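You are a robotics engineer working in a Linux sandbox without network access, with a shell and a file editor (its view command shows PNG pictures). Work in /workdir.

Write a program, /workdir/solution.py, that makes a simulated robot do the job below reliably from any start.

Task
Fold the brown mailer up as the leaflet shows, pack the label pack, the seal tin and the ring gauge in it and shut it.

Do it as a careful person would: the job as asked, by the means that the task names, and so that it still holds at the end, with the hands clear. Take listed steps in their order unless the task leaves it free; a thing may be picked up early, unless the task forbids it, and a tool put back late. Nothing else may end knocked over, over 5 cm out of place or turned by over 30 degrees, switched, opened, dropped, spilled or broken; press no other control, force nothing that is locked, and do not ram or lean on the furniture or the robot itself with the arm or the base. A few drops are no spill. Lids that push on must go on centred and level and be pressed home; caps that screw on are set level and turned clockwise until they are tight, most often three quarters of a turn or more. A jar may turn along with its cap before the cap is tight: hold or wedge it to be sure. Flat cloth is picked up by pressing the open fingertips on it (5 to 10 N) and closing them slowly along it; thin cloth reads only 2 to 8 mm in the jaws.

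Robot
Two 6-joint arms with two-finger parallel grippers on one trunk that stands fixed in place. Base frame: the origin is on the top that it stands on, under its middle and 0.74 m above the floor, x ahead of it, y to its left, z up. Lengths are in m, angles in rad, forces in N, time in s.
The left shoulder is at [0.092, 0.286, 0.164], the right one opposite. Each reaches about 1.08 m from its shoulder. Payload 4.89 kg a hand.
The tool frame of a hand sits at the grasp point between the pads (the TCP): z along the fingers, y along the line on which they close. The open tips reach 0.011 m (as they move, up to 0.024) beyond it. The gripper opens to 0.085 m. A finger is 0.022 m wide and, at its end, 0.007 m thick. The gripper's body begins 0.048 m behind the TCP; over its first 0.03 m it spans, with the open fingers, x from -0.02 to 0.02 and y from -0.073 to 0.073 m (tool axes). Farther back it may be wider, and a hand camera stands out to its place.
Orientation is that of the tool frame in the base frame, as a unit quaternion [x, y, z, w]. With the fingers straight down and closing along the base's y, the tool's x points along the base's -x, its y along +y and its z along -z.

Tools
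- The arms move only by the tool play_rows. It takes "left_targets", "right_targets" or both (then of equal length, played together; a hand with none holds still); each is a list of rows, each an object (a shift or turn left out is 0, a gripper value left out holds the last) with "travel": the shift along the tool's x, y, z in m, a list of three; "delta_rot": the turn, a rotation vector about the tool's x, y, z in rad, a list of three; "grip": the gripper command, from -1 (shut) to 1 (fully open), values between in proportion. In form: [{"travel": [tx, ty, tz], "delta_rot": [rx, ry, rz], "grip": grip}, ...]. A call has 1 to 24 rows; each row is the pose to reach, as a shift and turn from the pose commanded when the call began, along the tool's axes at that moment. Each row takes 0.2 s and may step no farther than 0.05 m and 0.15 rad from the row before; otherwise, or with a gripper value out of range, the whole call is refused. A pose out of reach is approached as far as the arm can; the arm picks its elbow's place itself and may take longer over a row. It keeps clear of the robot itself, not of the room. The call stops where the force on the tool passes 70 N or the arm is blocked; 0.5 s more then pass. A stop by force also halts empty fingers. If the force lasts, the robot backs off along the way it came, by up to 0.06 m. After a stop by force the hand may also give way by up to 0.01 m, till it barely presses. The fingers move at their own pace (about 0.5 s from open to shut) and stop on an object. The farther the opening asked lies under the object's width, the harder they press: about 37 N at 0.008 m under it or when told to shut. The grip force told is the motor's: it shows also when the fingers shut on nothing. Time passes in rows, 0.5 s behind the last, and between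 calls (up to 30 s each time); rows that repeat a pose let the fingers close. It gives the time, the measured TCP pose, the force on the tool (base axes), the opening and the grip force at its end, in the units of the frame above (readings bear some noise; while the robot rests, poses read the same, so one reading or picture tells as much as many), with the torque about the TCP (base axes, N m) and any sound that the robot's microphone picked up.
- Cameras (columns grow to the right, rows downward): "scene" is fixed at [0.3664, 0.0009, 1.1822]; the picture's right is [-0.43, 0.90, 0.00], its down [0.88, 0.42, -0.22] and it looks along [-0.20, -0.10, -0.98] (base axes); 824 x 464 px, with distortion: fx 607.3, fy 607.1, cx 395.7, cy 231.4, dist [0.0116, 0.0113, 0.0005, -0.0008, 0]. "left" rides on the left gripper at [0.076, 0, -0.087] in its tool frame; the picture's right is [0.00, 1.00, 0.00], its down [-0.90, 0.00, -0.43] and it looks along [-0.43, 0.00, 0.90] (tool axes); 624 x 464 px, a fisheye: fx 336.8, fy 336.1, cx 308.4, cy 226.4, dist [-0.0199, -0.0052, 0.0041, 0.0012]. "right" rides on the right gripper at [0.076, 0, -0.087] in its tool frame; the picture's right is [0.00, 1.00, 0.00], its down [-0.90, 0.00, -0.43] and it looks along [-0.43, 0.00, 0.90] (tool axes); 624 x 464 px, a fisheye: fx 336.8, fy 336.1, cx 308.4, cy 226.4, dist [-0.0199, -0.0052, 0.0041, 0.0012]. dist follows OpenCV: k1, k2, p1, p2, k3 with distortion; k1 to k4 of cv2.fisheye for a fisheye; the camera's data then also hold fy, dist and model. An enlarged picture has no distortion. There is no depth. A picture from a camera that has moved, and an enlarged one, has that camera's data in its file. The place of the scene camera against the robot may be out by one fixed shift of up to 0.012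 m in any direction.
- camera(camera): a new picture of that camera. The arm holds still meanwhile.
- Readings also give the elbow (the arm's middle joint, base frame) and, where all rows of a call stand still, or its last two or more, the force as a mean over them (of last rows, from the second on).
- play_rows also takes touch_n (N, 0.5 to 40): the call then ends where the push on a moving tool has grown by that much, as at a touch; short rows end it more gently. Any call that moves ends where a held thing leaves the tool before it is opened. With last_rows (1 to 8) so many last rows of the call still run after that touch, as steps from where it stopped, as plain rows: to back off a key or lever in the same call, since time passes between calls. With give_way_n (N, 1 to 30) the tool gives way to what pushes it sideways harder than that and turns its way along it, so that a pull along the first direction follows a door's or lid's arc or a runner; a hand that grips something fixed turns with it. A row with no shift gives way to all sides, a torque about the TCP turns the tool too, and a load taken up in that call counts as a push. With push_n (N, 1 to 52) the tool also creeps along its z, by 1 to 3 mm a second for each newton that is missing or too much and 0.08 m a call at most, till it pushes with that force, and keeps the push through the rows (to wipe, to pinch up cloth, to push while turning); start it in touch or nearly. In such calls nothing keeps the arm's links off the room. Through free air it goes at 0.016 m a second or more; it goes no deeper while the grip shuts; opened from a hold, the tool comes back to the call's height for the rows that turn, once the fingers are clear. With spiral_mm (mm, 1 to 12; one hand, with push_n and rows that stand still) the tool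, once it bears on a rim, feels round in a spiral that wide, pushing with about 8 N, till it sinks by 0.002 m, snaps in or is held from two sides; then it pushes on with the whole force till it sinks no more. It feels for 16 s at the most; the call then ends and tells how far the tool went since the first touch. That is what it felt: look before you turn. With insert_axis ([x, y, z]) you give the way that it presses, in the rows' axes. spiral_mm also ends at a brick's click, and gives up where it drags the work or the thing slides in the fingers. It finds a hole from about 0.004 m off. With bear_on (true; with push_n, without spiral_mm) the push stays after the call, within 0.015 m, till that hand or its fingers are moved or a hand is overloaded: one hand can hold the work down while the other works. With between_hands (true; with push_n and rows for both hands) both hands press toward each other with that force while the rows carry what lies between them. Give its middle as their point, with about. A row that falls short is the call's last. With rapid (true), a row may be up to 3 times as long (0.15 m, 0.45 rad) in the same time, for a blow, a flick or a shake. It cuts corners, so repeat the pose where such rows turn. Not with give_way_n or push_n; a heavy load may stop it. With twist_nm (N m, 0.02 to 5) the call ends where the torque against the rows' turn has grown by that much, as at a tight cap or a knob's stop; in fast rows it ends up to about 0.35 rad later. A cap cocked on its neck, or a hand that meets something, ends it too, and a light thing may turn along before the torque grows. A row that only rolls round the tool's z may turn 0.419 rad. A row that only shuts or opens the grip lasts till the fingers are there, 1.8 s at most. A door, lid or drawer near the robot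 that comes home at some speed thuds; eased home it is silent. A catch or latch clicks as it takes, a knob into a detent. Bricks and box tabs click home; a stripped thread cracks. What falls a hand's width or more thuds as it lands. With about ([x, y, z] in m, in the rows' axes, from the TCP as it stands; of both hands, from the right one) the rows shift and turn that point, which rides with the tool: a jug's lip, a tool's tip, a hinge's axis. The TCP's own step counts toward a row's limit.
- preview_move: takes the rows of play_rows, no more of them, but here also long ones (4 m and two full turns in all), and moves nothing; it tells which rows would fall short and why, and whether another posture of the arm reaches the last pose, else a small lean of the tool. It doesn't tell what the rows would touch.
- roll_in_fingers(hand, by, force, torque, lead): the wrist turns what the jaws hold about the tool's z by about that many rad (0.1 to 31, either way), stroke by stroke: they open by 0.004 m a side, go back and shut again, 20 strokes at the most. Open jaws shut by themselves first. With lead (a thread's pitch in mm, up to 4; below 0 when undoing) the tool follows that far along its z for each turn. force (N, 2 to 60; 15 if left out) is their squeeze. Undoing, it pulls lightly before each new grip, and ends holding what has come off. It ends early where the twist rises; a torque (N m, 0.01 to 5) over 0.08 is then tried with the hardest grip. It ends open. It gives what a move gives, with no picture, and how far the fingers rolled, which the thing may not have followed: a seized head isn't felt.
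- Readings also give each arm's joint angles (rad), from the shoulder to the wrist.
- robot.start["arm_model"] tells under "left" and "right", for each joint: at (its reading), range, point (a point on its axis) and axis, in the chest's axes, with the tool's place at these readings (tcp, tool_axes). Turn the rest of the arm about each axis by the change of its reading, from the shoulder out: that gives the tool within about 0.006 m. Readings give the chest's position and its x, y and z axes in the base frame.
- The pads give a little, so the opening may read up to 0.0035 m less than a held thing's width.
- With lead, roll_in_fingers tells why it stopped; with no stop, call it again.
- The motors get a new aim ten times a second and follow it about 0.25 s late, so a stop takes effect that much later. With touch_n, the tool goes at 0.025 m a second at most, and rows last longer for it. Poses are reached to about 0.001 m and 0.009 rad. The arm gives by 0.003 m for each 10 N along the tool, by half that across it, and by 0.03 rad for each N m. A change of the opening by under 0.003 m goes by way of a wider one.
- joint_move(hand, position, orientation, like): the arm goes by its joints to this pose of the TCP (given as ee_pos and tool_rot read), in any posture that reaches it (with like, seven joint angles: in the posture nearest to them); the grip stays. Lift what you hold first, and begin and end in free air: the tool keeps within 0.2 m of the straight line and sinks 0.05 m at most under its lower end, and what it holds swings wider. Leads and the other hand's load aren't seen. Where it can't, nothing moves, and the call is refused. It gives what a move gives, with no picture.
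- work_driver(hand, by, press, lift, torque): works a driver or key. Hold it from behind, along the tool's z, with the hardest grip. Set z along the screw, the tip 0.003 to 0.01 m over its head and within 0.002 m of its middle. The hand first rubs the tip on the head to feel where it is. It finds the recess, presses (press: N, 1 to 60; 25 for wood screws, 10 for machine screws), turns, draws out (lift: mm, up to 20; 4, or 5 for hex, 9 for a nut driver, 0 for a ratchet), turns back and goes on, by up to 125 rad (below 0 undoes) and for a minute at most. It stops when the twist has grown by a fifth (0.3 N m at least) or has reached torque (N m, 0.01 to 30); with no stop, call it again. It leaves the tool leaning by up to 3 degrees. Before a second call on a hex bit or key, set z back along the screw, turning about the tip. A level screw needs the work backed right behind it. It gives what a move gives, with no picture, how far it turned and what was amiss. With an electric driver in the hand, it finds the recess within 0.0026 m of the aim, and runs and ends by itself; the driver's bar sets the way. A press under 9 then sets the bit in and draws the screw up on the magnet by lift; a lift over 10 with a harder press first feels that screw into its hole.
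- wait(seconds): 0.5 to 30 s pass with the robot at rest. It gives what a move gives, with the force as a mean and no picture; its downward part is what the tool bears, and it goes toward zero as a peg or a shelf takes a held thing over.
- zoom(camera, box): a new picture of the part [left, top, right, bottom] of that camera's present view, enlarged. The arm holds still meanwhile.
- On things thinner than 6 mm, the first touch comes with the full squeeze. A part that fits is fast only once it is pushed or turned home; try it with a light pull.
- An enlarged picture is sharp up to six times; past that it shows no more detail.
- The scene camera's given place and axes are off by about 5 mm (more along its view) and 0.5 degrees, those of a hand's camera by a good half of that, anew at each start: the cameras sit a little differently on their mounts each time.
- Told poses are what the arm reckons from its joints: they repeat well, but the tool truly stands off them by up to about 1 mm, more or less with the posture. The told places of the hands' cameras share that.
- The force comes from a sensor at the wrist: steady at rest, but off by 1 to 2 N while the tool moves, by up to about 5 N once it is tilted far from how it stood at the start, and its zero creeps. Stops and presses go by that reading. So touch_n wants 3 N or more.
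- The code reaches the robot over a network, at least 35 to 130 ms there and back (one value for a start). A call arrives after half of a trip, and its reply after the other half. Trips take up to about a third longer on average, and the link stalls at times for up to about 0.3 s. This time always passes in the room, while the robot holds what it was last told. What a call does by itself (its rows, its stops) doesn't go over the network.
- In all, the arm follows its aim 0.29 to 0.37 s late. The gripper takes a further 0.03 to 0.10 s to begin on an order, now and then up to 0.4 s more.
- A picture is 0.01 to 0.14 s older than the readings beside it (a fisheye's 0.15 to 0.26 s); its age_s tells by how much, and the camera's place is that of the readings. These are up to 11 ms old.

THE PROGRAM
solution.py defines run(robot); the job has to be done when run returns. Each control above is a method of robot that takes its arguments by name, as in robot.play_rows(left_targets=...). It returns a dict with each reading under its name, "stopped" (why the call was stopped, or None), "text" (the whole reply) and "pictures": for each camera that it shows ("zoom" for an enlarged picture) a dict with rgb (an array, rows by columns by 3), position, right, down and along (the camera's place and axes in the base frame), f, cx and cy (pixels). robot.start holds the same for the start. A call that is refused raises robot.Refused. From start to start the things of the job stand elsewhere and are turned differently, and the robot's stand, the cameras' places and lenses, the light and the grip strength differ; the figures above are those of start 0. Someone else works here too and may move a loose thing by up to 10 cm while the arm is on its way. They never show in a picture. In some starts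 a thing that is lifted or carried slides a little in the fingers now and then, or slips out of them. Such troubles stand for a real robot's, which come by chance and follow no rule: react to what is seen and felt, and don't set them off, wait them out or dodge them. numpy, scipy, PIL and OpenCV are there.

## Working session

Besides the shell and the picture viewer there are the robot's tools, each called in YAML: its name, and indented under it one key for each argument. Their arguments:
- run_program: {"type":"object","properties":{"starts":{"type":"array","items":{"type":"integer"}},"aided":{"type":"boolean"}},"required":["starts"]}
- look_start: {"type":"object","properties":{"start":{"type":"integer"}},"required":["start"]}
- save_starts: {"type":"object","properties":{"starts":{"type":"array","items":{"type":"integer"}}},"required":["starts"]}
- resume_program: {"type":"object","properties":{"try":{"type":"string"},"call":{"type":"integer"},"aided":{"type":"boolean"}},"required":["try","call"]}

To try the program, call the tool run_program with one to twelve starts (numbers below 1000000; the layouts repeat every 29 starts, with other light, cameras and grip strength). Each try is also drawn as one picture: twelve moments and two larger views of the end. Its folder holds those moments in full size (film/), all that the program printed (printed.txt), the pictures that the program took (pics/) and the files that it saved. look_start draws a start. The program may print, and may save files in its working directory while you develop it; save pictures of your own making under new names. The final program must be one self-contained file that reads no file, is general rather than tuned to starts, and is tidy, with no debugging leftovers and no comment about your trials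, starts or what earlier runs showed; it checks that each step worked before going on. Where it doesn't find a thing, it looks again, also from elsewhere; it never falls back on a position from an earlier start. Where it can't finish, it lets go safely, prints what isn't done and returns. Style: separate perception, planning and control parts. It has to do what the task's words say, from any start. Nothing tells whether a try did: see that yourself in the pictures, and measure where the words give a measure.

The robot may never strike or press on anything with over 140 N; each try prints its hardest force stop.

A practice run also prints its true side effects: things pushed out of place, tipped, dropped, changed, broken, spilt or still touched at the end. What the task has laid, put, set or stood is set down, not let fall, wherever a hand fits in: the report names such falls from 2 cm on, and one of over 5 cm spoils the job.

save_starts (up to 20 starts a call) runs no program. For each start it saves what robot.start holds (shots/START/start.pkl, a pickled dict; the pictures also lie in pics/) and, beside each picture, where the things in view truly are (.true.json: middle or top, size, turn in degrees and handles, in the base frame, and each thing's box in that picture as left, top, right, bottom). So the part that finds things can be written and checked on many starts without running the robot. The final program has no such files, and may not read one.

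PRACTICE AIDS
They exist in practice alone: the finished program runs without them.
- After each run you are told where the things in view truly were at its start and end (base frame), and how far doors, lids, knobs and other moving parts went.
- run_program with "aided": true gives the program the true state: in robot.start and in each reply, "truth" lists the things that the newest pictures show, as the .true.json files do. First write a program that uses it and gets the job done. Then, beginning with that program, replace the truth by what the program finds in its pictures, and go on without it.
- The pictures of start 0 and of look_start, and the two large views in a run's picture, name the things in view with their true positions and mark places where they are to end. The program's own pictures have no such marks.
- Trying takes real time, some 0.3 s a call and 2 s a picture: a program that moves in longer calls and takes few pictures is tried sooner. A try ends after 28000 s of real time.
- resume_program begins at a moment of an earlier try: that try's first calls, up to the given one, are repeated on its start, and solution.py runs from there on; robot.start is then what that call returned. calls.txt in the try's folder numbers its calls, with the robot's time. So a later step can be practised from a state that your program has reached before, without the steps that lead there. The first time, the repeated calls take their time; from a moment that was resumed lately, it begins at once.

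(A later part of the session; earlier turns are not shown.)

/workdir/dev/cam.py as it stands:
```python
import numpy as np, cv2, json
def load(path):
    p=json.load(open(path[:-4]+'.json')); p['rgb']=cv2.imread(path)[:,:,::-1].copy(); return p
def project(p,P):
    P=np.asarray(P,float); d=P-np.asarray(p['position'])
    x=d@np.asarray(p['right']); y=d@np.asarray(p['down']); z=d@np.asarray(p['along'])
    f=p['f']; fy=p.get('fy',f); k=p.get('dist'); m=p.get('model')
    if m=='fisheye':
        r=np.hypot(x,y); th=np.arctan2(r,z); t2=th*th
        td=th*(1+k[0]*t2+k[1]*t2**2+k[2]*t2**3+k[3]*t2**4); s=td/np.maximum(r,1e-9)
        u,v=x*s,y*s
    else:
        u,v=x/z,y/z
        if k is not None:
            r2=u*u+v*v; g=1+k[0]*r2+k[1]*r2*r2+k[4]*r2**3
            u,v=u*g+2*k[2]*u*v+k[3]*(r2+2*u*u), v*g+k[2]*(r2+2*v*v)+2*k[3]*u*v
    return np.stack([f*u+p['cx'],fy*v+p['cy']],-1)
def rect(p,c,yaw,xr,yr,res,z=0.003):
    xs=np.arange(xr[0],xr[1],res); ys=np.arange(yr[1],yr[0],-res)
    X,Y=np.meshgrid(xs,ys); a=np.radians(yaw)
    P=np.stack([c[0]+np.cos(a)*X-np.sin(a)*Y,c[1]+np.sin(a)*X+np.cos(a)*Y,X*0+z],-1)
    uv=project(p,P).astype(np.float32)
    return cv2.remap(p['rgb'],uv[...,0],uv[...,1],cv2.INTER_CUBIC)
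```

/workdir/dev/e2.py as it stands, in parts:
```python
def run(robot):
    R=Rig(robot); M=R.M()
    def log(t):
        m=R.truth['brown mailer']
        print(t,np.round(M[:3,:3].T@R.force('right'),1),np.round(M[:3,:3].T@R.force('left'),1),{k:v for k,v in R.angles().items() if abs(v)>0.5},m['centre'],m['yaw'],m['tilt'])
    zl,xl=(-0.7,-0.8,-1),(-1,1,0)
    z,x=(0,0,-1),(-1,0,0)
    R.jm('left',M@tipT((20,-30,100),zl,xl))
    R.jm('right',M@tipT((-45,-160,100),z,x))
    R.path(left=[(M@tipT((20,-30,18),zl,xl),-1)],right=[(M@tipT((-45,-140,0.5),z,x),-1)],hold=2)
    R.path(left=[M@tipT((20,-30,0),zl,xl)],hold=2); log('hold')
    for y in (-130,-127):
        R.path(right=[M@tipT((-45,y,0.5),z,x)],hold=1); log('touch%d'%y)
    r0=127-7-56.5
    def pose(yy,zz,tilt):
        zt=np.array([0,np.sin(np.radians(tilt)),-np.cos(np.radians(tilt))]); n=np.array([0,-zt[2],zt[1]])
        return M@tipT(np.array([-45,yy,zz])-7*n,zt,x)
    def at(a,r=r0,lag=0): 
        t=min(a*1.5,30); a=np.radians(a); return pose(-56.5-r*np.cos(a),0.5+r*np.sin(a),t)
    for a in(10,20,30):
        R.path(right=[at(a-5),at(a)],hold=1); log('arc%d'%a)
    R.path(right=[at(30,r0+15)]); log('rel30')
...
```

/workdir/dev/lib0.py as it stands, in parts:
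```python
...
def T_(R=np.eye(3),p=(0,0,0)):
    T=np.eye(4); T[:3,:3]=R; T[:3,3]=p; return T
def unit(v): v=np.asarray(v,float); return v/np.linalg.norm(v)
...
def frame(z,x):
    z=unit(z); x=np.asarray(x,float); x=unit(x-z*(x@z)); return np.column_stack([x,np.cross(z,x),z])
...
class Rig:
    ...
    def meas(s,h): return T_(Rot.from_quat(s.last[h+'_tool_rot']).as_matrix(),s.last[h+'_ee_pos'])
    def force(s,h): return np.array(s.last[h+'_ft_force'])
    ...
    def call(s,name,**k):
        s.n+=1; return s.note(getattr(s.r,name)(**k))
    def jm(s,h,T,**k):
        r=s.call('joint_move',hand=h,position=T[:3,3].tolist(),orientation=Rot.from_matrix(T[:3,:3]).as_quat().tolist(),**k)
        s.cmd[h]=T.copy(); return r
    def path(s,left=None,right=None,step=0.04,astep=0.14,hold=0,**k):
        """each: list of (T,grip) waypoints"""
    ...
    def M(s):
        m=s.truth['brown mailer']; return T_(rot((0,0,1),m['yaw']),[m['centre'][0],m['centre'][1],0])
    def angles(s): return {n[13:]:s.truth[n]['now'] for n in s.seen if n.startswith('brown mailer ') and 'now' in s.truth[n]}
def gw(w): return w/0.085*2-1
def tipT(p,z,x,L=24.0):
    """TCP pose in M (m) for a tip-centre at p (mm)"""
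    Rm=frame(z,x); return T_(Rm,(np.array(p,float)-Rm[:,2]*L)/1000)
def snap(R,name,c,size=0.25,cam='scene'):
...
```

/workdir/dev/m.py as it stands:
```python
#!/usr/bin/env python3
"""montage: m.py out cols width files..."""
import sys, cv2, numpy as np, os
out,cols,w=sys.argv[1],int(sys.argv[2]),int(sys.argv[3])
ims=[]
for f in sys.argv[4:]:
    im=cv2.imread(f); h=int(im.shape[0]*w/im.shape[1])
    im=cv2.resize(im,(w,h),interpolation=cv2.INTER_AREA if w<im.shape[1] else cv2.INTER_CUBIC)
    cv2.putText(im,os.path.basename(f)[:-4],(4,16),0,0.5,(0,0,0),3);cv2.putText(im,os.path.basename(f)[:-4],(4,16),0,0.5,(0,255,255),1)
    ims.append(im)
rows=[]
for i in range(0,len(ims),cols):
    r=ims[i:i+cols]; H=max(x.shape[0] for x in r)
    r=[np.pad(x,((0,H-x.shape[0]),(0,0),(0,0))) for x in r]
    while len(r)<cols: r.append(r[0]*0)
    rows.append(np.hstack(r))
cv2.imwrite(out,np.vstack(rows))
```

run_program:
  starts: [16]
  aided: true

```text
start 16: the program ran to its end; ended at 49 s after 26 calls; force stops 0; side effects: sample mailer is still touched; picture: runs/008_start16/film.png
truly, at the start (base frame, m): brown mailer middle [0.331, -0.148, 0.002], turned 81.0 degrees; label pack middle [0.18, -0.611, 0.008], turned -157.0 degrees; brown mailer inside top [0.327, -0.147, 0.003], turned 81.0 degrees; seal tin middle [0.328, 0.189, 0.008], turned 92.0 degrees; ring gauge middle [0.15, 0.08, 0.008], turned 18.0 degrees; brown mailer right front ear middle [0.436, -0.047, 0.002], turned to -0.0 degrees (shut 90.0, open 0.0); brown mailer right outer wall middle [0.35, -0.022, 0.002], turned to -0.0 degrees (shut 90.0, open 0.0); brown mailer front wall middle [0.42, -0.161, 0.002], turned to 0.0 degrees (shut 90.0, open 0.0); brown mailer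 right wall top middle [0.356, 0.014, 0.002], turned to 0.0 degrees (shut 90.0, open 0.0); brown mailer right inner wall middle [0.361, 0.05, 0.002], turned to 0.0 degrees (shut 90.0, open 0.0); brown mailer left front ear middle [0.402, -0.275, 0.002], turned to -0.0 degrees (shut 90.0, open 0.0); brown mailer left inner wall middle [0.301, -0.345, 0.002], turned to 0.0 degrees (shut 90.0, open 0.0); brown mailer right back ear middle [0.261, -0.021, 0.002], turned to 0.0 degrees (shut 90.0, open 0.0); brown mailer left wall top middle [0.307, -0.31, 0.002], turned to 0.0 degrees (shut 90.0, open 0.0); brown mailer left outer wall middle [0.312, -0.273, 0.002], turned to -0.0 degrees (shut 90.0, open 0.0); brown mailer back wall middle [0.242, -0.134, 0.002], turned to -0.0 degrees (shut 90.0, open 0.0)
truly, at the end (base frame, m): brown mailer middle [0.332, -0.148, 0.002], turned 81.0 degrees; label pack middle [0.18, -0.611, 0.008], turned -157.0 degrees; brown mailer inside top [0.328, -0.147, 0.003], turned 81.0 degrees; seal tin middle [0.328, 0.189, 0.008], turned 92.0 degrees; ring gauge middle [0.15, 0.08, 0.008], turned 18.0 degrees; brown mailer front wall middle [0.42, -0.161, 0.002], turned to 0.0 degrees (shut 90.0, open 0.0); brown mailer left front ear middle [0.402, -0.275, 0.002], turned to 0.0 degrees (shut 90.0, open 0.0); brown mailer right outer wall middle [0.35, -0.022, 0.002], turned to 0.0 degrees (shut 90.0, open 0.0); brown mailer right front ear middle [0.436, -0.047, 0.002], turned to 0.0 degrees (shut 90.0, open 0.0); brown mailer back wall middle [0.242, -0.134, 0.002], turned to 0.0 degrees (shut 90.0, open 0.0); brown mailer right wall top middle [0.356, 0.014, 0.002], turned to -0.0 degrees (shut 90.0, open 0.0); brown mailer right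 back ear middle [0.261, -0.021, 0.002], turned to 0.0 degrees (shut 90.0, open 0.0); brown mailer left outer wall middle [0.313, -0.274, 0.002], turned to 0.0 degrees (shut 90.0, open 0.0); brown mailer left wall top middle [0.307, -0.31, 0.002], turned to -0.0 degrees (shut 90.0, open 0.0); brown mailer right inner wall middle [0.361, 0.05, 0.002], turned to -0.0 degrees (shut 90.0, open 0.0); brown mailer left back ear middle [0.227, -0.248, 0.002], turned to 0.0 degrees (shut 90.0, open 0.0)
truly, parts that move: brown mailer right front ear turns from 90 (shut) to 0 (open) degrees: -0 at the start, -0 to -0 on the way, 0 at the end; brown mailer right outer wall turns from 90 (shut) to 0 (open) degrees: -0 at the start, -0 to -0 on the way, 0 at the end; brown mailer front wall turns from 90 (shut) to 0 (open) degrees: 0 at the start, 0 to 0 on the way, 0 at the end; brown mailer right wall top turns from 90 (shut) to 0 (open) degrees: 0 at the start, 0 to 0 on the way, -0 at the end; brown mailer right inner wall turns from 90 (shut) to 0 (open) degrees: 0 at the start, 0 to 0 on the way, -0 at the end; brown mailer left front ear turns from 90 (shut) to 0 (open) degrees: -0 at the start, -0 to -0 on the way, 0 at the end; brown mailer left inner wall turns from 90 (shut) to 0 (open) degrees: 0 at the start, 0 to 0 on the way, 0 at the end; brown mailer right back ear turns from 90 (shut) to 0 (open) degrees: 0 at the start, 0 to 0 on the way, 0 at the end
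hold [-0.1 -0.  -0.2] [ 0.6  2.7 14.2] {} [0.331, -0.148, 0.002] 81.0 0
touch-130 [-0.3 -0.9 -0.3] [ 0.7  2.7 14. ] {} [0.331, -0.148, 0.002] 81.0 0
touch-127 [-1.4 -2.2  3.2] [ 0.8  2.8 13.8] {} [0.331, -0.148, 0.002] 81.0 0
arc10 [-0.4 -1.2 -0.5] [ 0.9  2.8 14.2] {} [0.331, -0.148, 0.002] 81.0 0
arc20 [-0.9 -0.8  0. ] [ 0.7  2.6 13.8] {} [0.331, -0.148, 0.002] 81.0 0
arc30 [-0.9 -1.8 -0.3] [ 0.8  2.8 14.3] {} [0.331, -0.148, 0.002] 81.0 0
rel30 [-1.  -0.9 -0.3] [ 0.9  2.9 13.9] {} [0.331, -0.148, 0.002] 81.0 0
under [-1.2 -1.3  0.3] [ 1.6  3.5 15.6] {} [0.331, -0.148, 0.002] 81.0 0
push45 [-0.9 -1.4 -0.2] [ 2.2  3.  15.5] {} [0.331, -0.148, 0.002] 81.0 0
back [-0.9 -0.8  0. ] [ 2.1  3.3 15.5] {} [0.331, -0.148, 0.002] 81.0 0
push60 [-1.1 -1.5 -0.4] [ 1.8  3.  15.4] {} [0.331, -0.148, 0.002] 81.0 0
back [-0.5 -0.7  0.4] [ 1.8  3.4 15.5] {} [0.331, -0.148, 0.002] 81.0 0
push75 [-0.7 -1.3  0.1] [ 2.1  3.3 15.2] {} [0.331, -0.148, 0.002] 81.0 0
back [-1.1 -0.9 -0.1] [ 1.6  3.3 15.7] {} [0.331, -0.148, 0.002] 81.0 0
push90 [-0.6 -1.2  0.2] [ 1.8  3.  15.7] {} [0.331, -0.148, 0.002] 81.0 0
back [-1.1 -1.   0.2] [ 1.5  3.2 15.8] {} [0.331, -0.148, 0.002] 81.0 0
push105 [-0.9 -1.6 -0.2] [ 1.3  2.6 15.5] {} [0.331, -0.148, 0.002] 81.0 0
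back [-1.1 -0.9  0. ] [ 1.3  3.3 15.4] {} [0.331, -0.148, 0.002] 81.0 0
push120 [-0.9 -1.7  0.2] [ 1.1  2.8 15.6] {} [0.331, -0.148, 0.002] 81.0 0
back [-1.  -1.3 -0.3] [ 1.2  3.4 15.5] {} [0.331, -0.148, 0.002] 81.0 0
wait [-1.  -0.9 -0.4] [ 1.   3.1 15.4] {} [0.332, -0.148, 0.002] 81.0 0
```

```bash
cd /workdir; d=$(ls -d runs/* | tail -1); dev/m.py view/a.png 2 824 $d/pics/*zoom.png
```

```text
(no output)
```

View /workdir/view/a.png

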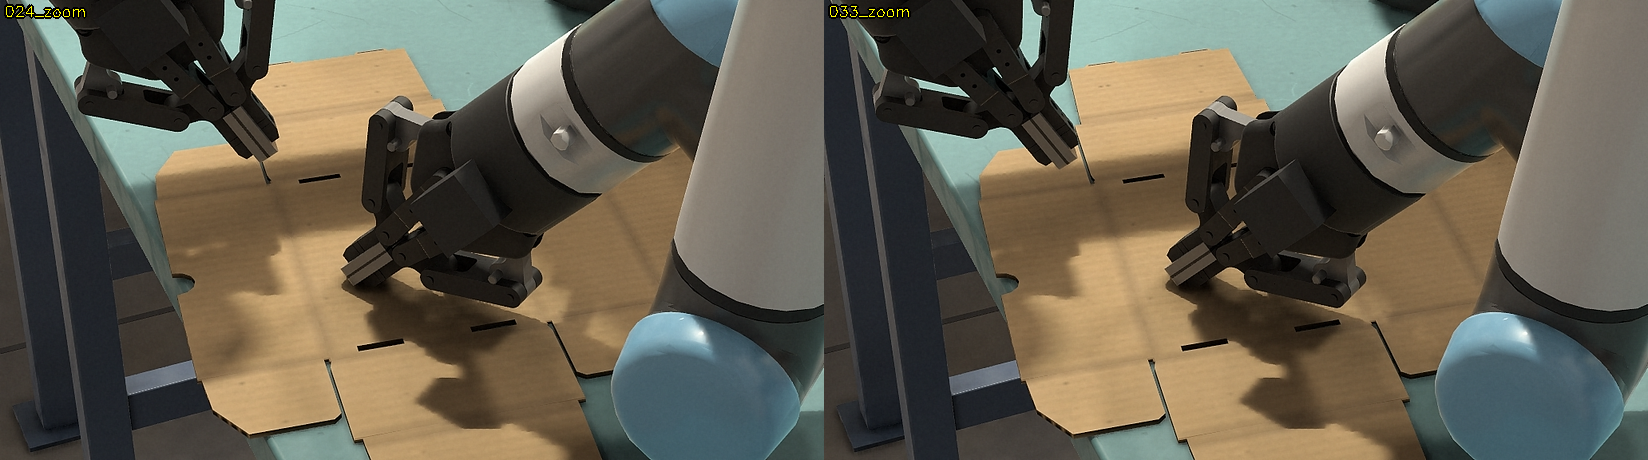

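```bash
cd /workdir; cat > dev/e3.py <<'E'
def run(robot):
    R=Rig(robot); p=robot.start['pictures']['scene']
    c=np.array(p['position'])+0.8*np.array(p['along'])-0.2*np.array(p['down'])
    v=unit(c-p['position']); dn=unit(np.array(p['down'])-v*(v@p['down'])); rt=np.cross(dn,v)
    out={}
    def shot(name,T,size,off):
        r=snap(R,name,T[:3,3]-T[:3,2]*off,size); q=r['pictures']['zoom']
        out[name]={'T':R.meas('right').tolist(),**{k:(np.asarray(x).tolist()) for k,x in q.items() if k!='rgb'}}
        cv2.imwrite(name+'.png',q['rgb'][:,:,::-1])
    T=T_(frame(dn,v),c); R.jm('right',T)
    shot('g_open',T,0.2,0.06)
    R.path(right=[(T,gw(0.055))],hold=3); shot('g_55',T,0.2,0.06)
    R.path(right=[(T,-1)],hold=3); shot('g_0',T,0.2,0.06); shot('g_0z',T,0.08,0.0)
    T=T_(frame(dn,-rt),c); R.path(right=[T],hold=2); shot('g_side',T,0.3,0.11); shot('g_sidez',T,0.08,0.0)
    json.dump(out,open('g.json','w'))
E
dev/b dev/lib0.py dev/e3.py
```

```text
(no output)
```

run_program:
  starts: [17]

```text
start 17: the program ran to its end; ended at 11 s after 10 calls; force stops 0; side effects: none; picture: runs/009_start17/film.png
truly, at the start (base frame, m): brown mailer middle [0.215, 0.023, 0.002], turned 119.0 degrees; label pack middle [0.163, -0.274, 0.008], turned -156.0 degrees; brown mailer inside top [0.212, 0.021, 0.003], turned 119.0 degrees; seal tin middle [0.267, 0.246, 0.008], turned -88.0 degrees; ring gauge middle [0.08, 0.296, 0.008], turned -3.0 degrees; brown mailer left front ear middle [0.348, -0.035, 0.002], turned to -0.0 degrees (shut 90.0, open 0.0); brown mailer front wall middle [0.294, 0.066, 0.002], turned to 0.0 degrees (shut 90.0, open 0.0); brown mailer left wall top middle [0.294, -0.121, 0.002], turned to 0.0 degrees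 (shut 90.0, open 0.0); brown mailer left inner wall middle [0.312, -0.152, 0.002], turned to 0.0 degrees (shut 90.0, open 0.0); brown mailer left outer wall middle [0.276, -0.088, 0.002], turned to -0.0 degrees (shut 90.0, open 0.0); brown mailer left back ear middle [0.193, -0.12, 0.002], turned to 0.0 degrees (shut 90.0, open 0.0); brown mailer right front ear middle [0.237, 0.167, 0.002], turned to -0.0 degrees (shut 90.0, open 0.0)
truly, at the end (base frame, m): brown mailer middle [0.215, 0.023, 0.002], turned 119.0 degrees; label pack middle [0.163, -0.274, 0.008], turned -156.0 degrees; brown mailer inside top [0.212, 0.021, 0.003], turned 119.0 degrees; seal tin middle [0.267, 0.246, 0.008], turned -88.0 degrees; ring gauge middle [0.08, 0.296, 0.008], turned -3.0 degrees; brown mailer left front ear middle [0.348, -0.035, 0.002], turned to -0.0 degrees (shut 90.0, open 0.0); brown mailer front wall middle [0.294, 0.066, 0.002], turned to 0.0 degrees (shut 90.0, open 0.0); brown mailer left outer wall middle [0.276, -0.088, 0.002], turned to -0.0 degrees (shut 90.0, open 0.0); brown mailer right front ear middle [0.237, 0.167, 0.002], turned to -0.0 degrees (shut 90.0, open 0.0); brown mailer left wall top middle [0.294, -0.121, 0.002], turned to 0.0 degrees (shut 90.0, open 0.0); brown mailer left inner wall middle [0.312, -0.152, 0.002], turned to 0.0 degrees (shut 90.0, open 0.0)
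truly, parts that move: brown mailer left front ear turns from 90 (shut) to 0 (open) degrees: -0 at the start, -0 to -0 on the way, -0 at the end; brown mailer front wall turns from 90 (shut) to 0 (open) degrees: 0 at the start, 0 to 0 on the way, 0 at the end; brown mailer left wall top turns from 90 (shut) to 0 (open) degrees: 0 at the start, 0 to 0 on the way, 0 at the end; brown mailer left inner wall turns from 90 (shut) to 0 (open) degrees: 0 at the start, 0 to 0 on the way, 0 at the end; brown mailer left outer wall turns from 90 (shut) to 0 (open) degrees: -0 at the start, -0 to -0 on the way, -0 at the end; brown mailer left back ear turns from 90 (shut) to 0 (open) degrees: 0 at the start, 0 to 0 on the way, 0 at the end; brown mailer right front ear turns from 90 (shut) to 0 (open) degrees: -0 at the start, -0 to -0 on the way, -0 at the end
```

```bash
cd /workdir; d=$(ls -d runs/* | tail -1); ls $d; cat > dev/grect.py <<'E'
import sys,json; sys.path.insert(0,'dev')
from cam import *
d=sys.argv[1]; G=json.load(open(d+'/g.json')); ims=[]
for n,ax,ur,zr,res in[('g_open',1,(-90,90),(-150,35),.35),('g_55',1,(-90,90),(-150,35),.35),('g_0',1,(-90,90),(-150,35),.35),('g_side',0,(-100,140),(-212,35),.467),('g_0z',1,(-30,30),(-26.7,35),.1167),('g_sidez',0,(-30,30),(-26.7,35),.1167)]:
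    p=G[n]; p['rgb']=cv2.imread(f'{d}/{n}.png'); T=np.array(p['T'])
    U,Z=np.meshgrid(np.arange(*ur,res),np.arange(*zr,res)); P=T[:3,3]+U[...,None]/1000*T[:3,ax]+Z[...,None]/1000*T[:3,2]
    uv=project(p,P).astype(np.float32); im=cv2.remap(p['rgb'],uv[...,0],uv[...,1],cv2.INTER_CUBIC)
    im=(255*(im/255.)**0.6).astype(np.uint8); st=20 if res>.2 else 10
    for u in range(-200,200,st):
        x=int((u-ur[0])/res); cv2.line(im,(x,0),(x,1000),(0,200,0) if u else (0,0,255),1); cv2.putText(im,str(u),(x+2,12),0,.35,(255,0,0))
    for z in range(-240,60,st):
        y=int((z-zr[0])/res); cv2.line(im,(0,y),(1000,y),(0,200,0) if z else (0,0,255),1); cv2.putText(im,str(z),(2,y-2),0,.35,(255,0,0))
    ims.append(cv2.resize(im,(514,528)))
cv2.imwrite('view/a.png',np.vstack([np.hstack(ims[:3]),np.hstack(ims[3:])]))
E
python3 dev/grect.py $d
```

```text
calls.txt
film
film.png
g.json
g_0.png
g_0z.png
g_55.png
g_open.png
g_side.png
g_sidez.png
pics
printed.txt
solution.py
```

View /workdir/view/a.png

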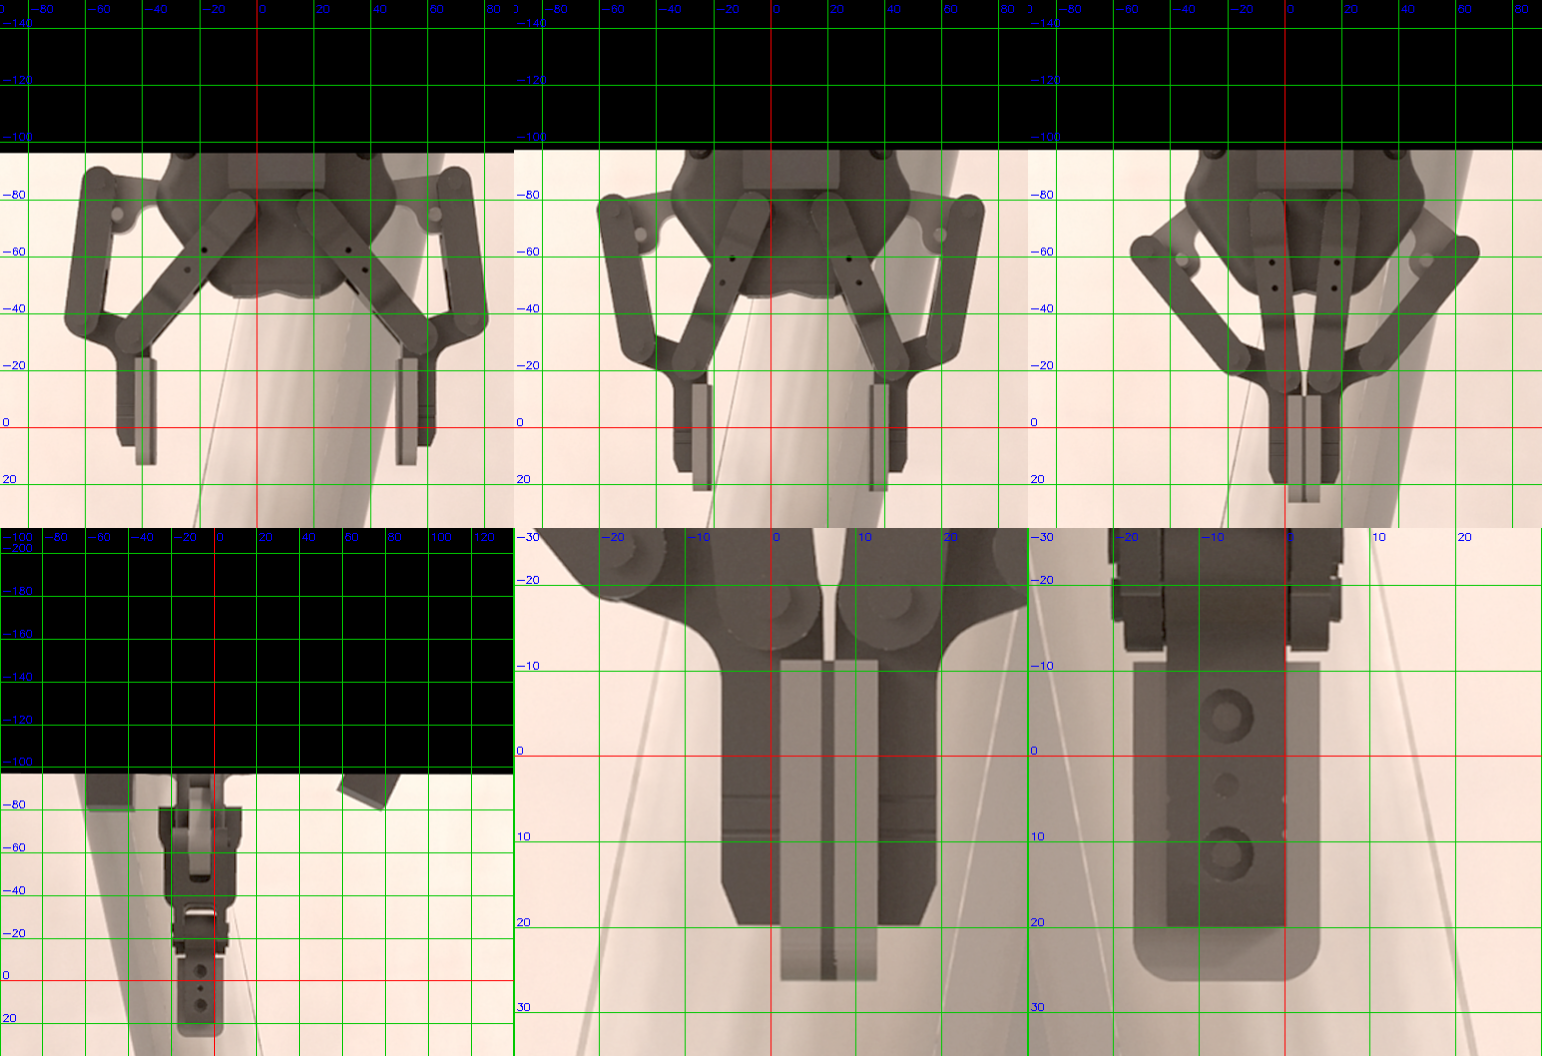

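```bash
cd /workdir
python3 - <<'E'
s=open('/workdir/dev/e2.py').read()
s=s.replace("z,x=(0,0,-1),(-1,0,0)","z,x=(0,0,-1),(0,-1,0)").replace("for y in (-130,-127)","for y in (-134,-131.5)").replace("r0=127-7-56.5","r0=131.5-11-56.5").replace("-7*n","-11*n")
open('/workdir/dev/e2.py','w').write(s)
E
dev/b dev/lib0.py dev/e2.py
```

```text
(no output)
```

run_program:
  starts: [16]
  aided: true

```text
start 16: the program ran to its end; ended at 51 s after 26 calls; force stops 0; side effects: sample mailer is still touched; picture: runs/010_start16/film.png
truly, at the start (base frame, m): brown mailer middle [0.331, -0.148, 0.002], turned 81.0 degrees; label pack middle [0.18, -0.611, 0.008], turned -157.0 degrees; brown mailer inside top [0.327, -0.147, 0.003], turned 81.0 degrees; seal tin middle [0.328, 0.189, 0.008], turned 92.0 degrees; ring gauge middle [0.15, 0.08, 0.008], turned 18.0 degrees; brown mailer right front ear middle [0.436, -0.047, 0.002], turned to -0.0 degrees (shut 90.0, open 0.0); brown mailer right outer wall middle [0.35, -0.022, 0.002], turned to -0.0 degrees (shut 90.0, open 0.0); brown mailer front wall middle [0.42, -0.161, 0.002], turned to 0.0 degrees (shut 90.0, open 0.0); brown mailer right wall top middle [0.356, 0.014, 0.002], turned to 0.0 degrees (shut 90.0, open 0.0); brown mailer right inner wall middle [0.361, 0.05, 0.002], turned to 0.0 degrees (shut 90.0, open 0.0); brown mailer left front ear middle [0.402, -0.275, 0.002], turned to -0.0 degrees (shut 90.0, open 0.0); brown mailer left inner wall middle [0.301, -0.345, 0.002], turned to 0.0 degrees (shut 90.0, open 0.0); brown mailer right back ear middle [0.261, -0.021, 0.002], turned to 0.0 degrees (shut 90.0, open 0.0); brown mailer left wall top middle [0.307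, -0.31, 0.002], turned to 0.0 degrees (shut 90.0, open 0.0); brown mailer left outer wall middle [0.312, -0.273, 0.002], turned to -0.0 degrees (shut 90.0, open 0.0); brown mailer back wall middle [0.242, -0.134, 0.002], turned to -0.0 degrees (shut 90.0, open 0.0)
truly, at the end (base frame, m): brown mailer middle [0.33, -0.148, 0.002], turned 81.0 degrees; label pack middle [0.18, -0.611, 0.008], turned -157.0 degrees; brown mailer inside top [0.326, -0.147, 0.003], turned 81.0 degrees; seal tin middle [0.328, 0.189, 0.008], turned 92.0 degrees; ring gauge middle [0.15, 0.08, 0.008], turned 18.0 degrees; brown mailer front wall middle [0.419, -0.162, 0.002], turned to 0.0 degrees (shut 90.0, open 0.0); brown mailer left front ear middle [0.399, -0.276, 0.002], turned to 0.0 degrees (shut 90.0, open 0.0); brown mailer right outer wall middle [0.351, -0.022, 0.002], turned to 0.0 degrees (shut 90.0, open 0.0); brown mailer right front ear middle [0.437, -0.049, 0.002], turned to 0.0 degrees (shut 90.0, open 0.0); brown mailer back wall middle [0.241, -0.133, 0.002], turned to 0.0 degrees (shut 90.0, open 0.0); brown mailer right wall top middle [0.357, 0.014, 0.002], turned to -0.0 degrees (shut 90.0, open 0.0); brown mailer right back ear middle [0.262, -0.02, 0.002], turned to 0.0 degrees (shut 90.0, open 0.0); brown mailer left outer wall middle [0.309, -0.273, 0.002], turned to 0.3 degrees (shut 90.0, open 0.0); brown mailer left wall top middle [0.303, -0.309, 0.002], turned to -0.0 degrees (shut 90.0, open 0.0); brown mailer right inner wall middle [0.363, 0.05, 0.002], turned to -0.0 degrees (shut 90.0, open 0.0); brown mailer left back ear middle [0.224, -0.247, 0.002], turned to 0.0 degrees (shut 90.0, open 0.0)
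truly, parts that move: brown mailer right front ear turns from 90 (shut) to 0 (open) degrees: -0 at the start, -0 to -0 on the way, 0 at the end; brown mailer right outer wall turns from 90 (shut) to 0 (open) degrees: -0 at the start, -0 to -0 on the way, 0 at the end; brown mailer front wall turns from 90 (shut) to 0 (open) degrees: 0 at the start, 0 to 0.5 on the way, 0 at the end; brown mailer right wall top turns from 90 (shut) to 0 (open) degrees: 0 at the start, 0 to 0 on the way, -0 at the end; brown mailer right inner wall turns from 90 (shut) to 0 (open) degrees: 0 at the start, 0 to 0 on the way, -0 at the end; brown mailer left front ear turns from 90 (shut) to 0 (open) degrees: -0 at the start, -0 to -0 on the way, 0 at the end; brown mailer left inner wall turns from 90 (shut) to 0 (open) degrees: 0 at the start, 0 to 0 on the way, -0 at the end; brown mailer right back ear turns from 90 (shut) to 0 (open) degrees: 0 at the start, 0 to 0 on the way, 0 at the end
hold [-0.3 -0.6 -0.2] [ 1.   3.2 14.3] {} [0.332, -0.148, 0.002] 81.0 0
touch-134 [-0.7 -3.8 -0.6] [ 0.6  3.1 14.4] {} [0.332, -0.148, 0.002] 81.0 0
touch-131 [-1.1 -7.   0.2] [ 1.   4.4 14.6] {} [0.331, -0.148, 0.002] 81.0 0
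arc10 [-0.6 -0.5 -0.1] [ 0.9  5.  14.5] {} [0.33, -0.147, 0.002] 81.0 0
arc20 [-0.7 -0.6  0.1] [ 2.2  5.7 16. ] {} [0.33, -0.147, 0.002] 81.0 0
arc30 [-1.  -1.8  0.1] [ 2.6  5.3 15.7] {} [0.33, -0.147, 0.002] 81.0 0
rel30 [-1.3 -1.2  0.2] [ 2.7  5.5 16. ] {} [0.33, -0.147, 0.002] 81.0 0
under [-1.1 -1.7  0.1] [ 3.   5.7 16.2] {} [0.33, -0.148, 0.002] 81.0 0
push45 [-0.6 -1.2 -0.6] [ 2.9  5.2 15.6] {} [0.33, -0.148, 0.002] 81.0 0
back [-1.  -0.3  1.2] [ 2.7  5.3 15.6] {} [0.33, -0.148, 0.002] 81.0 0
push60 [-0.6 -1.2 -0.2] [ 2.7  5.2 15.8] {} [0.33, -0.148, 0.002] 81.0 0
back [-0.9 -0.9  0. ] [ 2.9  5.3 15.4] {} [0.33, -0.148, 0.002] 81.0 0
push75 [-0.7 -1.3 -0.2] [ 2.7  5.2 15.7] {} [0.33, -0.148, 0.002] 81.0 0
back [-0.8 -1.2 -0.1] [ 2.4  5.1 15.8] {} [0.33, -0.148, 0.002] 81.0 0
push90 [-0.9 -2.   0.2] [ 2.5  4.7 15.7] {} [0.33, -0.148, 0.002] 81.0 0
back [-0.9 -0.7  0.4] [ 2.2  4.9 15.8] {} [0.33, -0.148, 0.002] 81.0 0
push105 [-0.8 -1.2  0. ] [ 2.2  4.9 15.6] {} [0.33, -0.148, 0.002] 81.0 0
back [-0.6 -1.2  0.2] [ 2.   4.6 15.9] {} [0.33, -0.148, 0.002] 81.0 0
push120 [-1.1 -1.4 -0.1] [ 1.6  4.5 15.4] {} [0.33, -0.148, 0.002] 81.0 0
back [-0.9 -1.4  0. ] [ 1.9  4.9 15.5] {} [0.33, -0.148, 0.002] 81.0 0
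wait [-0.7 -0.7 -0.2] [ 1.5  4.3 15.5] {} [0.33, -0.148, 0.002] 81.0 0
```

```bash
cd /workdir; cat > dev/e2.py <<'E'
def run(robot):
    R=Rig(robot); M=R.M(); Mi=np.linalg.inv(M)
    def log(t):
        m=R.truth['brown mailer']; T=Mi@R.meas('right')
        print(t,np.round(T[1:3,3]*1000+24*T[1:3,2],1),np.round(M[:3,:3].T@R.last.get('right_mean force',R.force('right')),1),np.round(M[:3,:3].T@R.force('left'),1),{k:v for k,v in R.angles().items() if abs(v)>0.1},m['tilt'] or '')
    zl,xl=(-0.3,-0.9,-1),(0,-1,0)
    z,x=(0,0,-1),(0,-1,0); X=-60
    R.jm('left',M@tipT((20,-30,100),zl,xl))
    R.jm('right',M@tipT((X,-160,100),z,x))
    R.path(left=[(M@tipT((10,-35,18),zl,xl),-1)],right=[(M@tipT((X,-140,3),z,x),-1)],hold=2)
    R.path(left=[M@tipT((10,-35,5),zl,xl)],hold=2); log('hold')
    for zz in (0,-1):
        R.path(right=[M@tipT((X,-140,zz),z,x)],hold=2); log('down%d'%zz)
    for y in (-134,-132,-130):
        R.path(right=[M@tipT((X,y,-1),z,x)],hold=2); log('touch%d'%y)
    r0=130-11-56.5
    def pose(yy,zz,tilt):
        zt=np.array([0,np.sin(np.radians(tilt)),-np.cos(np.radians(tilt))]); n=np.array([0,-zt[2],zt[1]])
        return M@tipT(np.array([X,yy,zz])-11*n,zt,x)
    def at(a,r=r0): 
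        t=np.clip((a-15)*2,0,30); a=np.radians(a); return pose(-56.5-r*np.cos(a),-1+r*np.sin(a)*.9,t)
    for a in(2,4,7,10,15,20,25,30):
        R.path(right=[at(a)],hold=2); log('arc%d'%a)
    if R.angles()['front wall']<15: return
    R.path(right=[at(30,r0+15)]); log('rel30')
    def push(a,r=52):
        a=np.radians(a); return pose(-56.5-r*np.cos(a)-1.5*np.sin(a),1.5+r*np.sin(a)-1.5*np.cos(a),30)
    R.path(right=[at(14,r0+15),push(15)]); log('under')
    lo=15
    for top in(45,60,75,90,105,120):
        R.path(right=[push(b) for b in np.arange(lo,top,15)]+[push(top)],hold=2); log('push%d'%top)
        lo=max(15,top-45)
        R.path(right=[push(b) for b in np.arange(top,lo,-15)[1:]]+[push(lo)]); log('back')
    R.call('wait',seconds=10); log('wait')
E
dev/b dev/lib0.py dev/e2.py
```

```text
(no output)
```

run_program:
  starts: [16]
  aided: true

```text
start 16: the program ran to its end; ended at 30 s after 17 calls; force stops 0; side effects: sample mailer is still touched; picture: runs/011_start16/film.png
truly, at the start (base frame, m): brown mailer middle [0.331, -0.148, 0.002], turned 81.0 degrees; label pack middle [0.18, -0.611, 0.008], turned -157.0 degrees; brown mailer inside top [0.327, -0.147, 0.003], turned 81.0 degrees; seal tin middle [0.328, 0.189, 0.008], turned 92.0 degrees; ring gauge middle [0.15, 0.08, 0.008], turned 18.0 degrees; brown mailer right front ear middle [0.436, -0.047, 0.002], turned to -0.0 degrees (shut 90.0, open 0.0); brown mailer right outer wall middle [0.35, -0.022, 0.002], turned to -0.0 degrees (shut 90.0, open 0.0); brown mailer front wall middle [0.42, -0.161, 0.002], turned to 0.0 degrees (shut 90.0, open 0.0); brown mailer right wall top middle [0.356, 0.014, 0.002], turned to 0.0 degrees (shut 90.0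, open 0.0); brown mailer right inner wall middle [0.361, 0.05, 0.002], turned to 0.0 degrees (shut 90.0, open 0.0); brown mailer left front ear middle [0.402, -0.275, 0.002], turned to -0.0 degrees (shut 90.0, open 0.0); brown mailer left inner wall middle [0.301, -0.345, 0.002], turned to 0.0 degrees (shut 90.0, open 0.0); brown mailer right back ear middle [0.261, -0.021, 0.002], turned to 0.0 degrees (shut 90.0, open 0.0); brown mailer left wall top middle [0.307, -0.31, 0.002], turned to 0.0 degrees (shut 90.0, open 0.0); brown mailer left outer wall middle [0.312, -0.273, 0.002], turned to -0.0 degrees (shut 90.0, open 0.0); brown mailer back wall middle [0.242, -0.134, 0.002], turned to -0.0 degrees (shut 90.0, open 0.0)
truly, at the end (base frame, m): brown mailer middle [0.329, -0.146, 0.002], turned 80.0 degrees; label pack middle [0.18, -0.611, 0.008], turned -157.0 degrees; brown mailer inside top [0.325, -0.145, 0.003], turned 80.0 degrees; seal tin middle [0.328, 0.189, 0.008], turned 92.0 degrees; ring gauge middle [0.15, 0.08, 0.008], turned 18.0 degrees; brown mailer front wall middle [0.417, -0.162, 0.002], turned to 0.0 degrees (shut 90.0, open 0.0); brown mailer left front ear middle [0.395, -0.275, 0.002], turned to 0.0 degrees (shut 90.0, open 0.0); brown mailer back wall middle [0.24, -0.13, 0.002], turned to -0.0 degrees (shut 90.0, open 0.0); brown mailer right outer wall middle [0.351, -0.021, 0.002], turned to 0.2 degrees (shut 90.0, open 0.0); brown mailer right front ear middle [0.436, -0.049, 0.002], turned to 0.0 degrees (shut 90.0, open 0.0); brown mailer left outer wall middle [0.306, -0.271, 0.002], turned to 0.0 degrees (shut 90.0, open 0.0); brown mailer right back ear middle [0.262, -0.017, 0.002], turned to 0.0 degrees (shut 90.0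, open 0.0); brown mailer right wall top middle [0.358, 0.015, 0.002], turned to -0.0 degrees (shut 90.0, open 0.0); brown mailer left back ear middle [0.221, -0.244, 0.002], turned to 0.0 degrees (shut 90.0, open 0.0); brown mailer left wall top middle [0.299, -0.307, 0.002], turned to 0.0 degrees (shut 90.0, open 0.0); brown mailer right inner wall middle [0.364, 0.051, 0.002], turned to -0.0 degrees (shut 90.0, open 0.0)
truly, parts that move: brown mailer right front ear turns from 90 (shut) to 0 (open) degrees: -0 at the start, -0 to -0 on the way, 0 at the end; brown mailer right outer wall turns from 90 (shut) to 0 (open) degrees: -0 at the start, -0 to 0.2 on the way, 0.2 at the end; brown mailer front wall turns from 90 (shut) to 0 (open) degrees: 0 at the start, 0 to 10.2 on the way, 0 at the end; brown mailer right wall top turns from 90 (shut) to 0 (open) degrees: 0 at the start, 0 to 0 on the way, -0 at the end; brown mailer right inner wall turns from 90 (shut) to 0 (open) degrees: 0 at the start, 0 to 0 on the way, -0 at the end; brown mailer left front ear turns from 90 (shut) to 0 (open) degrees: -0 at the start, -0 to -0 on the way, 0 at the end; brown mailer left inner wall turns from 90 (shut) to 0 (open) degrees: 0 at the start, 0 to 0 on the way, 0 at the end; brown mailer right back ear turns from 90 (shut) to 0 (open) degrees: 0 at the start, 0 to 0 on the way, 0 at the end
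hold [-139.8    3.6] [-0.5 -0.3 -0. ] [ 0.8  3.6 10.3] {} 
down0 [-139.9    0. ] [-0.1 -0.3 -0.1] [ 1.1  3.5 10.3] {} 
down-1 [-140.    -0.4] [-0.1  0.   1.6] [ 1.   3.3 10.5] {} 
touch-134 [-135.3   -0.2] [-0.2 -3.6  2.1] [ 0.8  3.7 10.6] {} 
touch-132 [-134.    -0.3] [-1.1 -6.8  2.2] [-0.2  6.4 10.1] {} 
touch-130 [-132.6   -0.3] [-2.7 -8.9  1.9] [ 0.9  7.9 10.5] {} 
arc2 [-131.6    0.8] [-2.5 -7.9 -0.1] [ 1.4  8.3 10.5] {'front wall': 0.8} 
arc4 [-131.6    2.5] [-3.6 -6.8 -1.2] [ 1.6  8.  10.2] {'front wall': 2.3} 
arc7 [-131.6    5.3] [-1.4 -6.6 -1.8] [ 1.2  8.1 10.3] {'front wall': 4.8} 
arc10 [-130.9    8.1] [-1.5 -6.4 -2. ] [ 1.6  8.  10.2] {'front wall': 7.1} 
arc15 [-129.4   12.6] [-2.2 -6.5 -2.2] [ 1.   7.5 10.3] {'front wall': 10.2, 'right outer wall': 0.2} 
arc20 [-125.8   17. ] [-0.5 -0.1 -0.5] [ 0.6  6.9 10.1] {'right outer wall': 0.2} 
arc25 [-123.6   19.3] [-0.6 -0.5 -0.1] [ 0.7  6.5 10.2] {'right outer wall': 0.2} 
arc30 [-120.2   21.8] [-1.  -0.8  0.2] [ 0.4  6.1 10.2] {'right outer wall': 0.2}
```

```bash
cd /workdir; python3 - <<'E'
s=open('/workdir/dev/e2.py').read()
s=s.replace("zl,xl=(-0.3,-0.9,-1),(0,-1,0)","zl,xl=(-0.25,-0.8,-1),(0,-1,0)").replace("(10,-35,5)","(0,-35,-3)").replace("(10,-35,18)","(0,-35,18)").replace("X=-60","X=-45")
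s=s.replace("for zz in (0,-1)","for zz in (-1,)").replace("(-134,-132,-130)","(-130,-127)").replace("r0=130-","r0=127-").replace("t=np.clip((a-15)*2,0,30)","t=0")
s=s.replace("-1+r*np.sin(a)*.9","-1+66.5*np.sin(a)").replace("-56.5-r*np.cos(a),-1","-56.5-66.5*np.cos(a)+(66.5-r),-1").replace("in(2,4,7,10,15,20,25,30)","in(5,10,15,20,27,35,42)").replace("at(30,r0+15)","at(42,r0+40)").replace("at(14,r0+15)","at(14,r0+25)")
open('/workdir/dev/e2.py','w').write(s)
E
dev/b dev/lib0.py dev/e2.py
```

```text
(no output)
```

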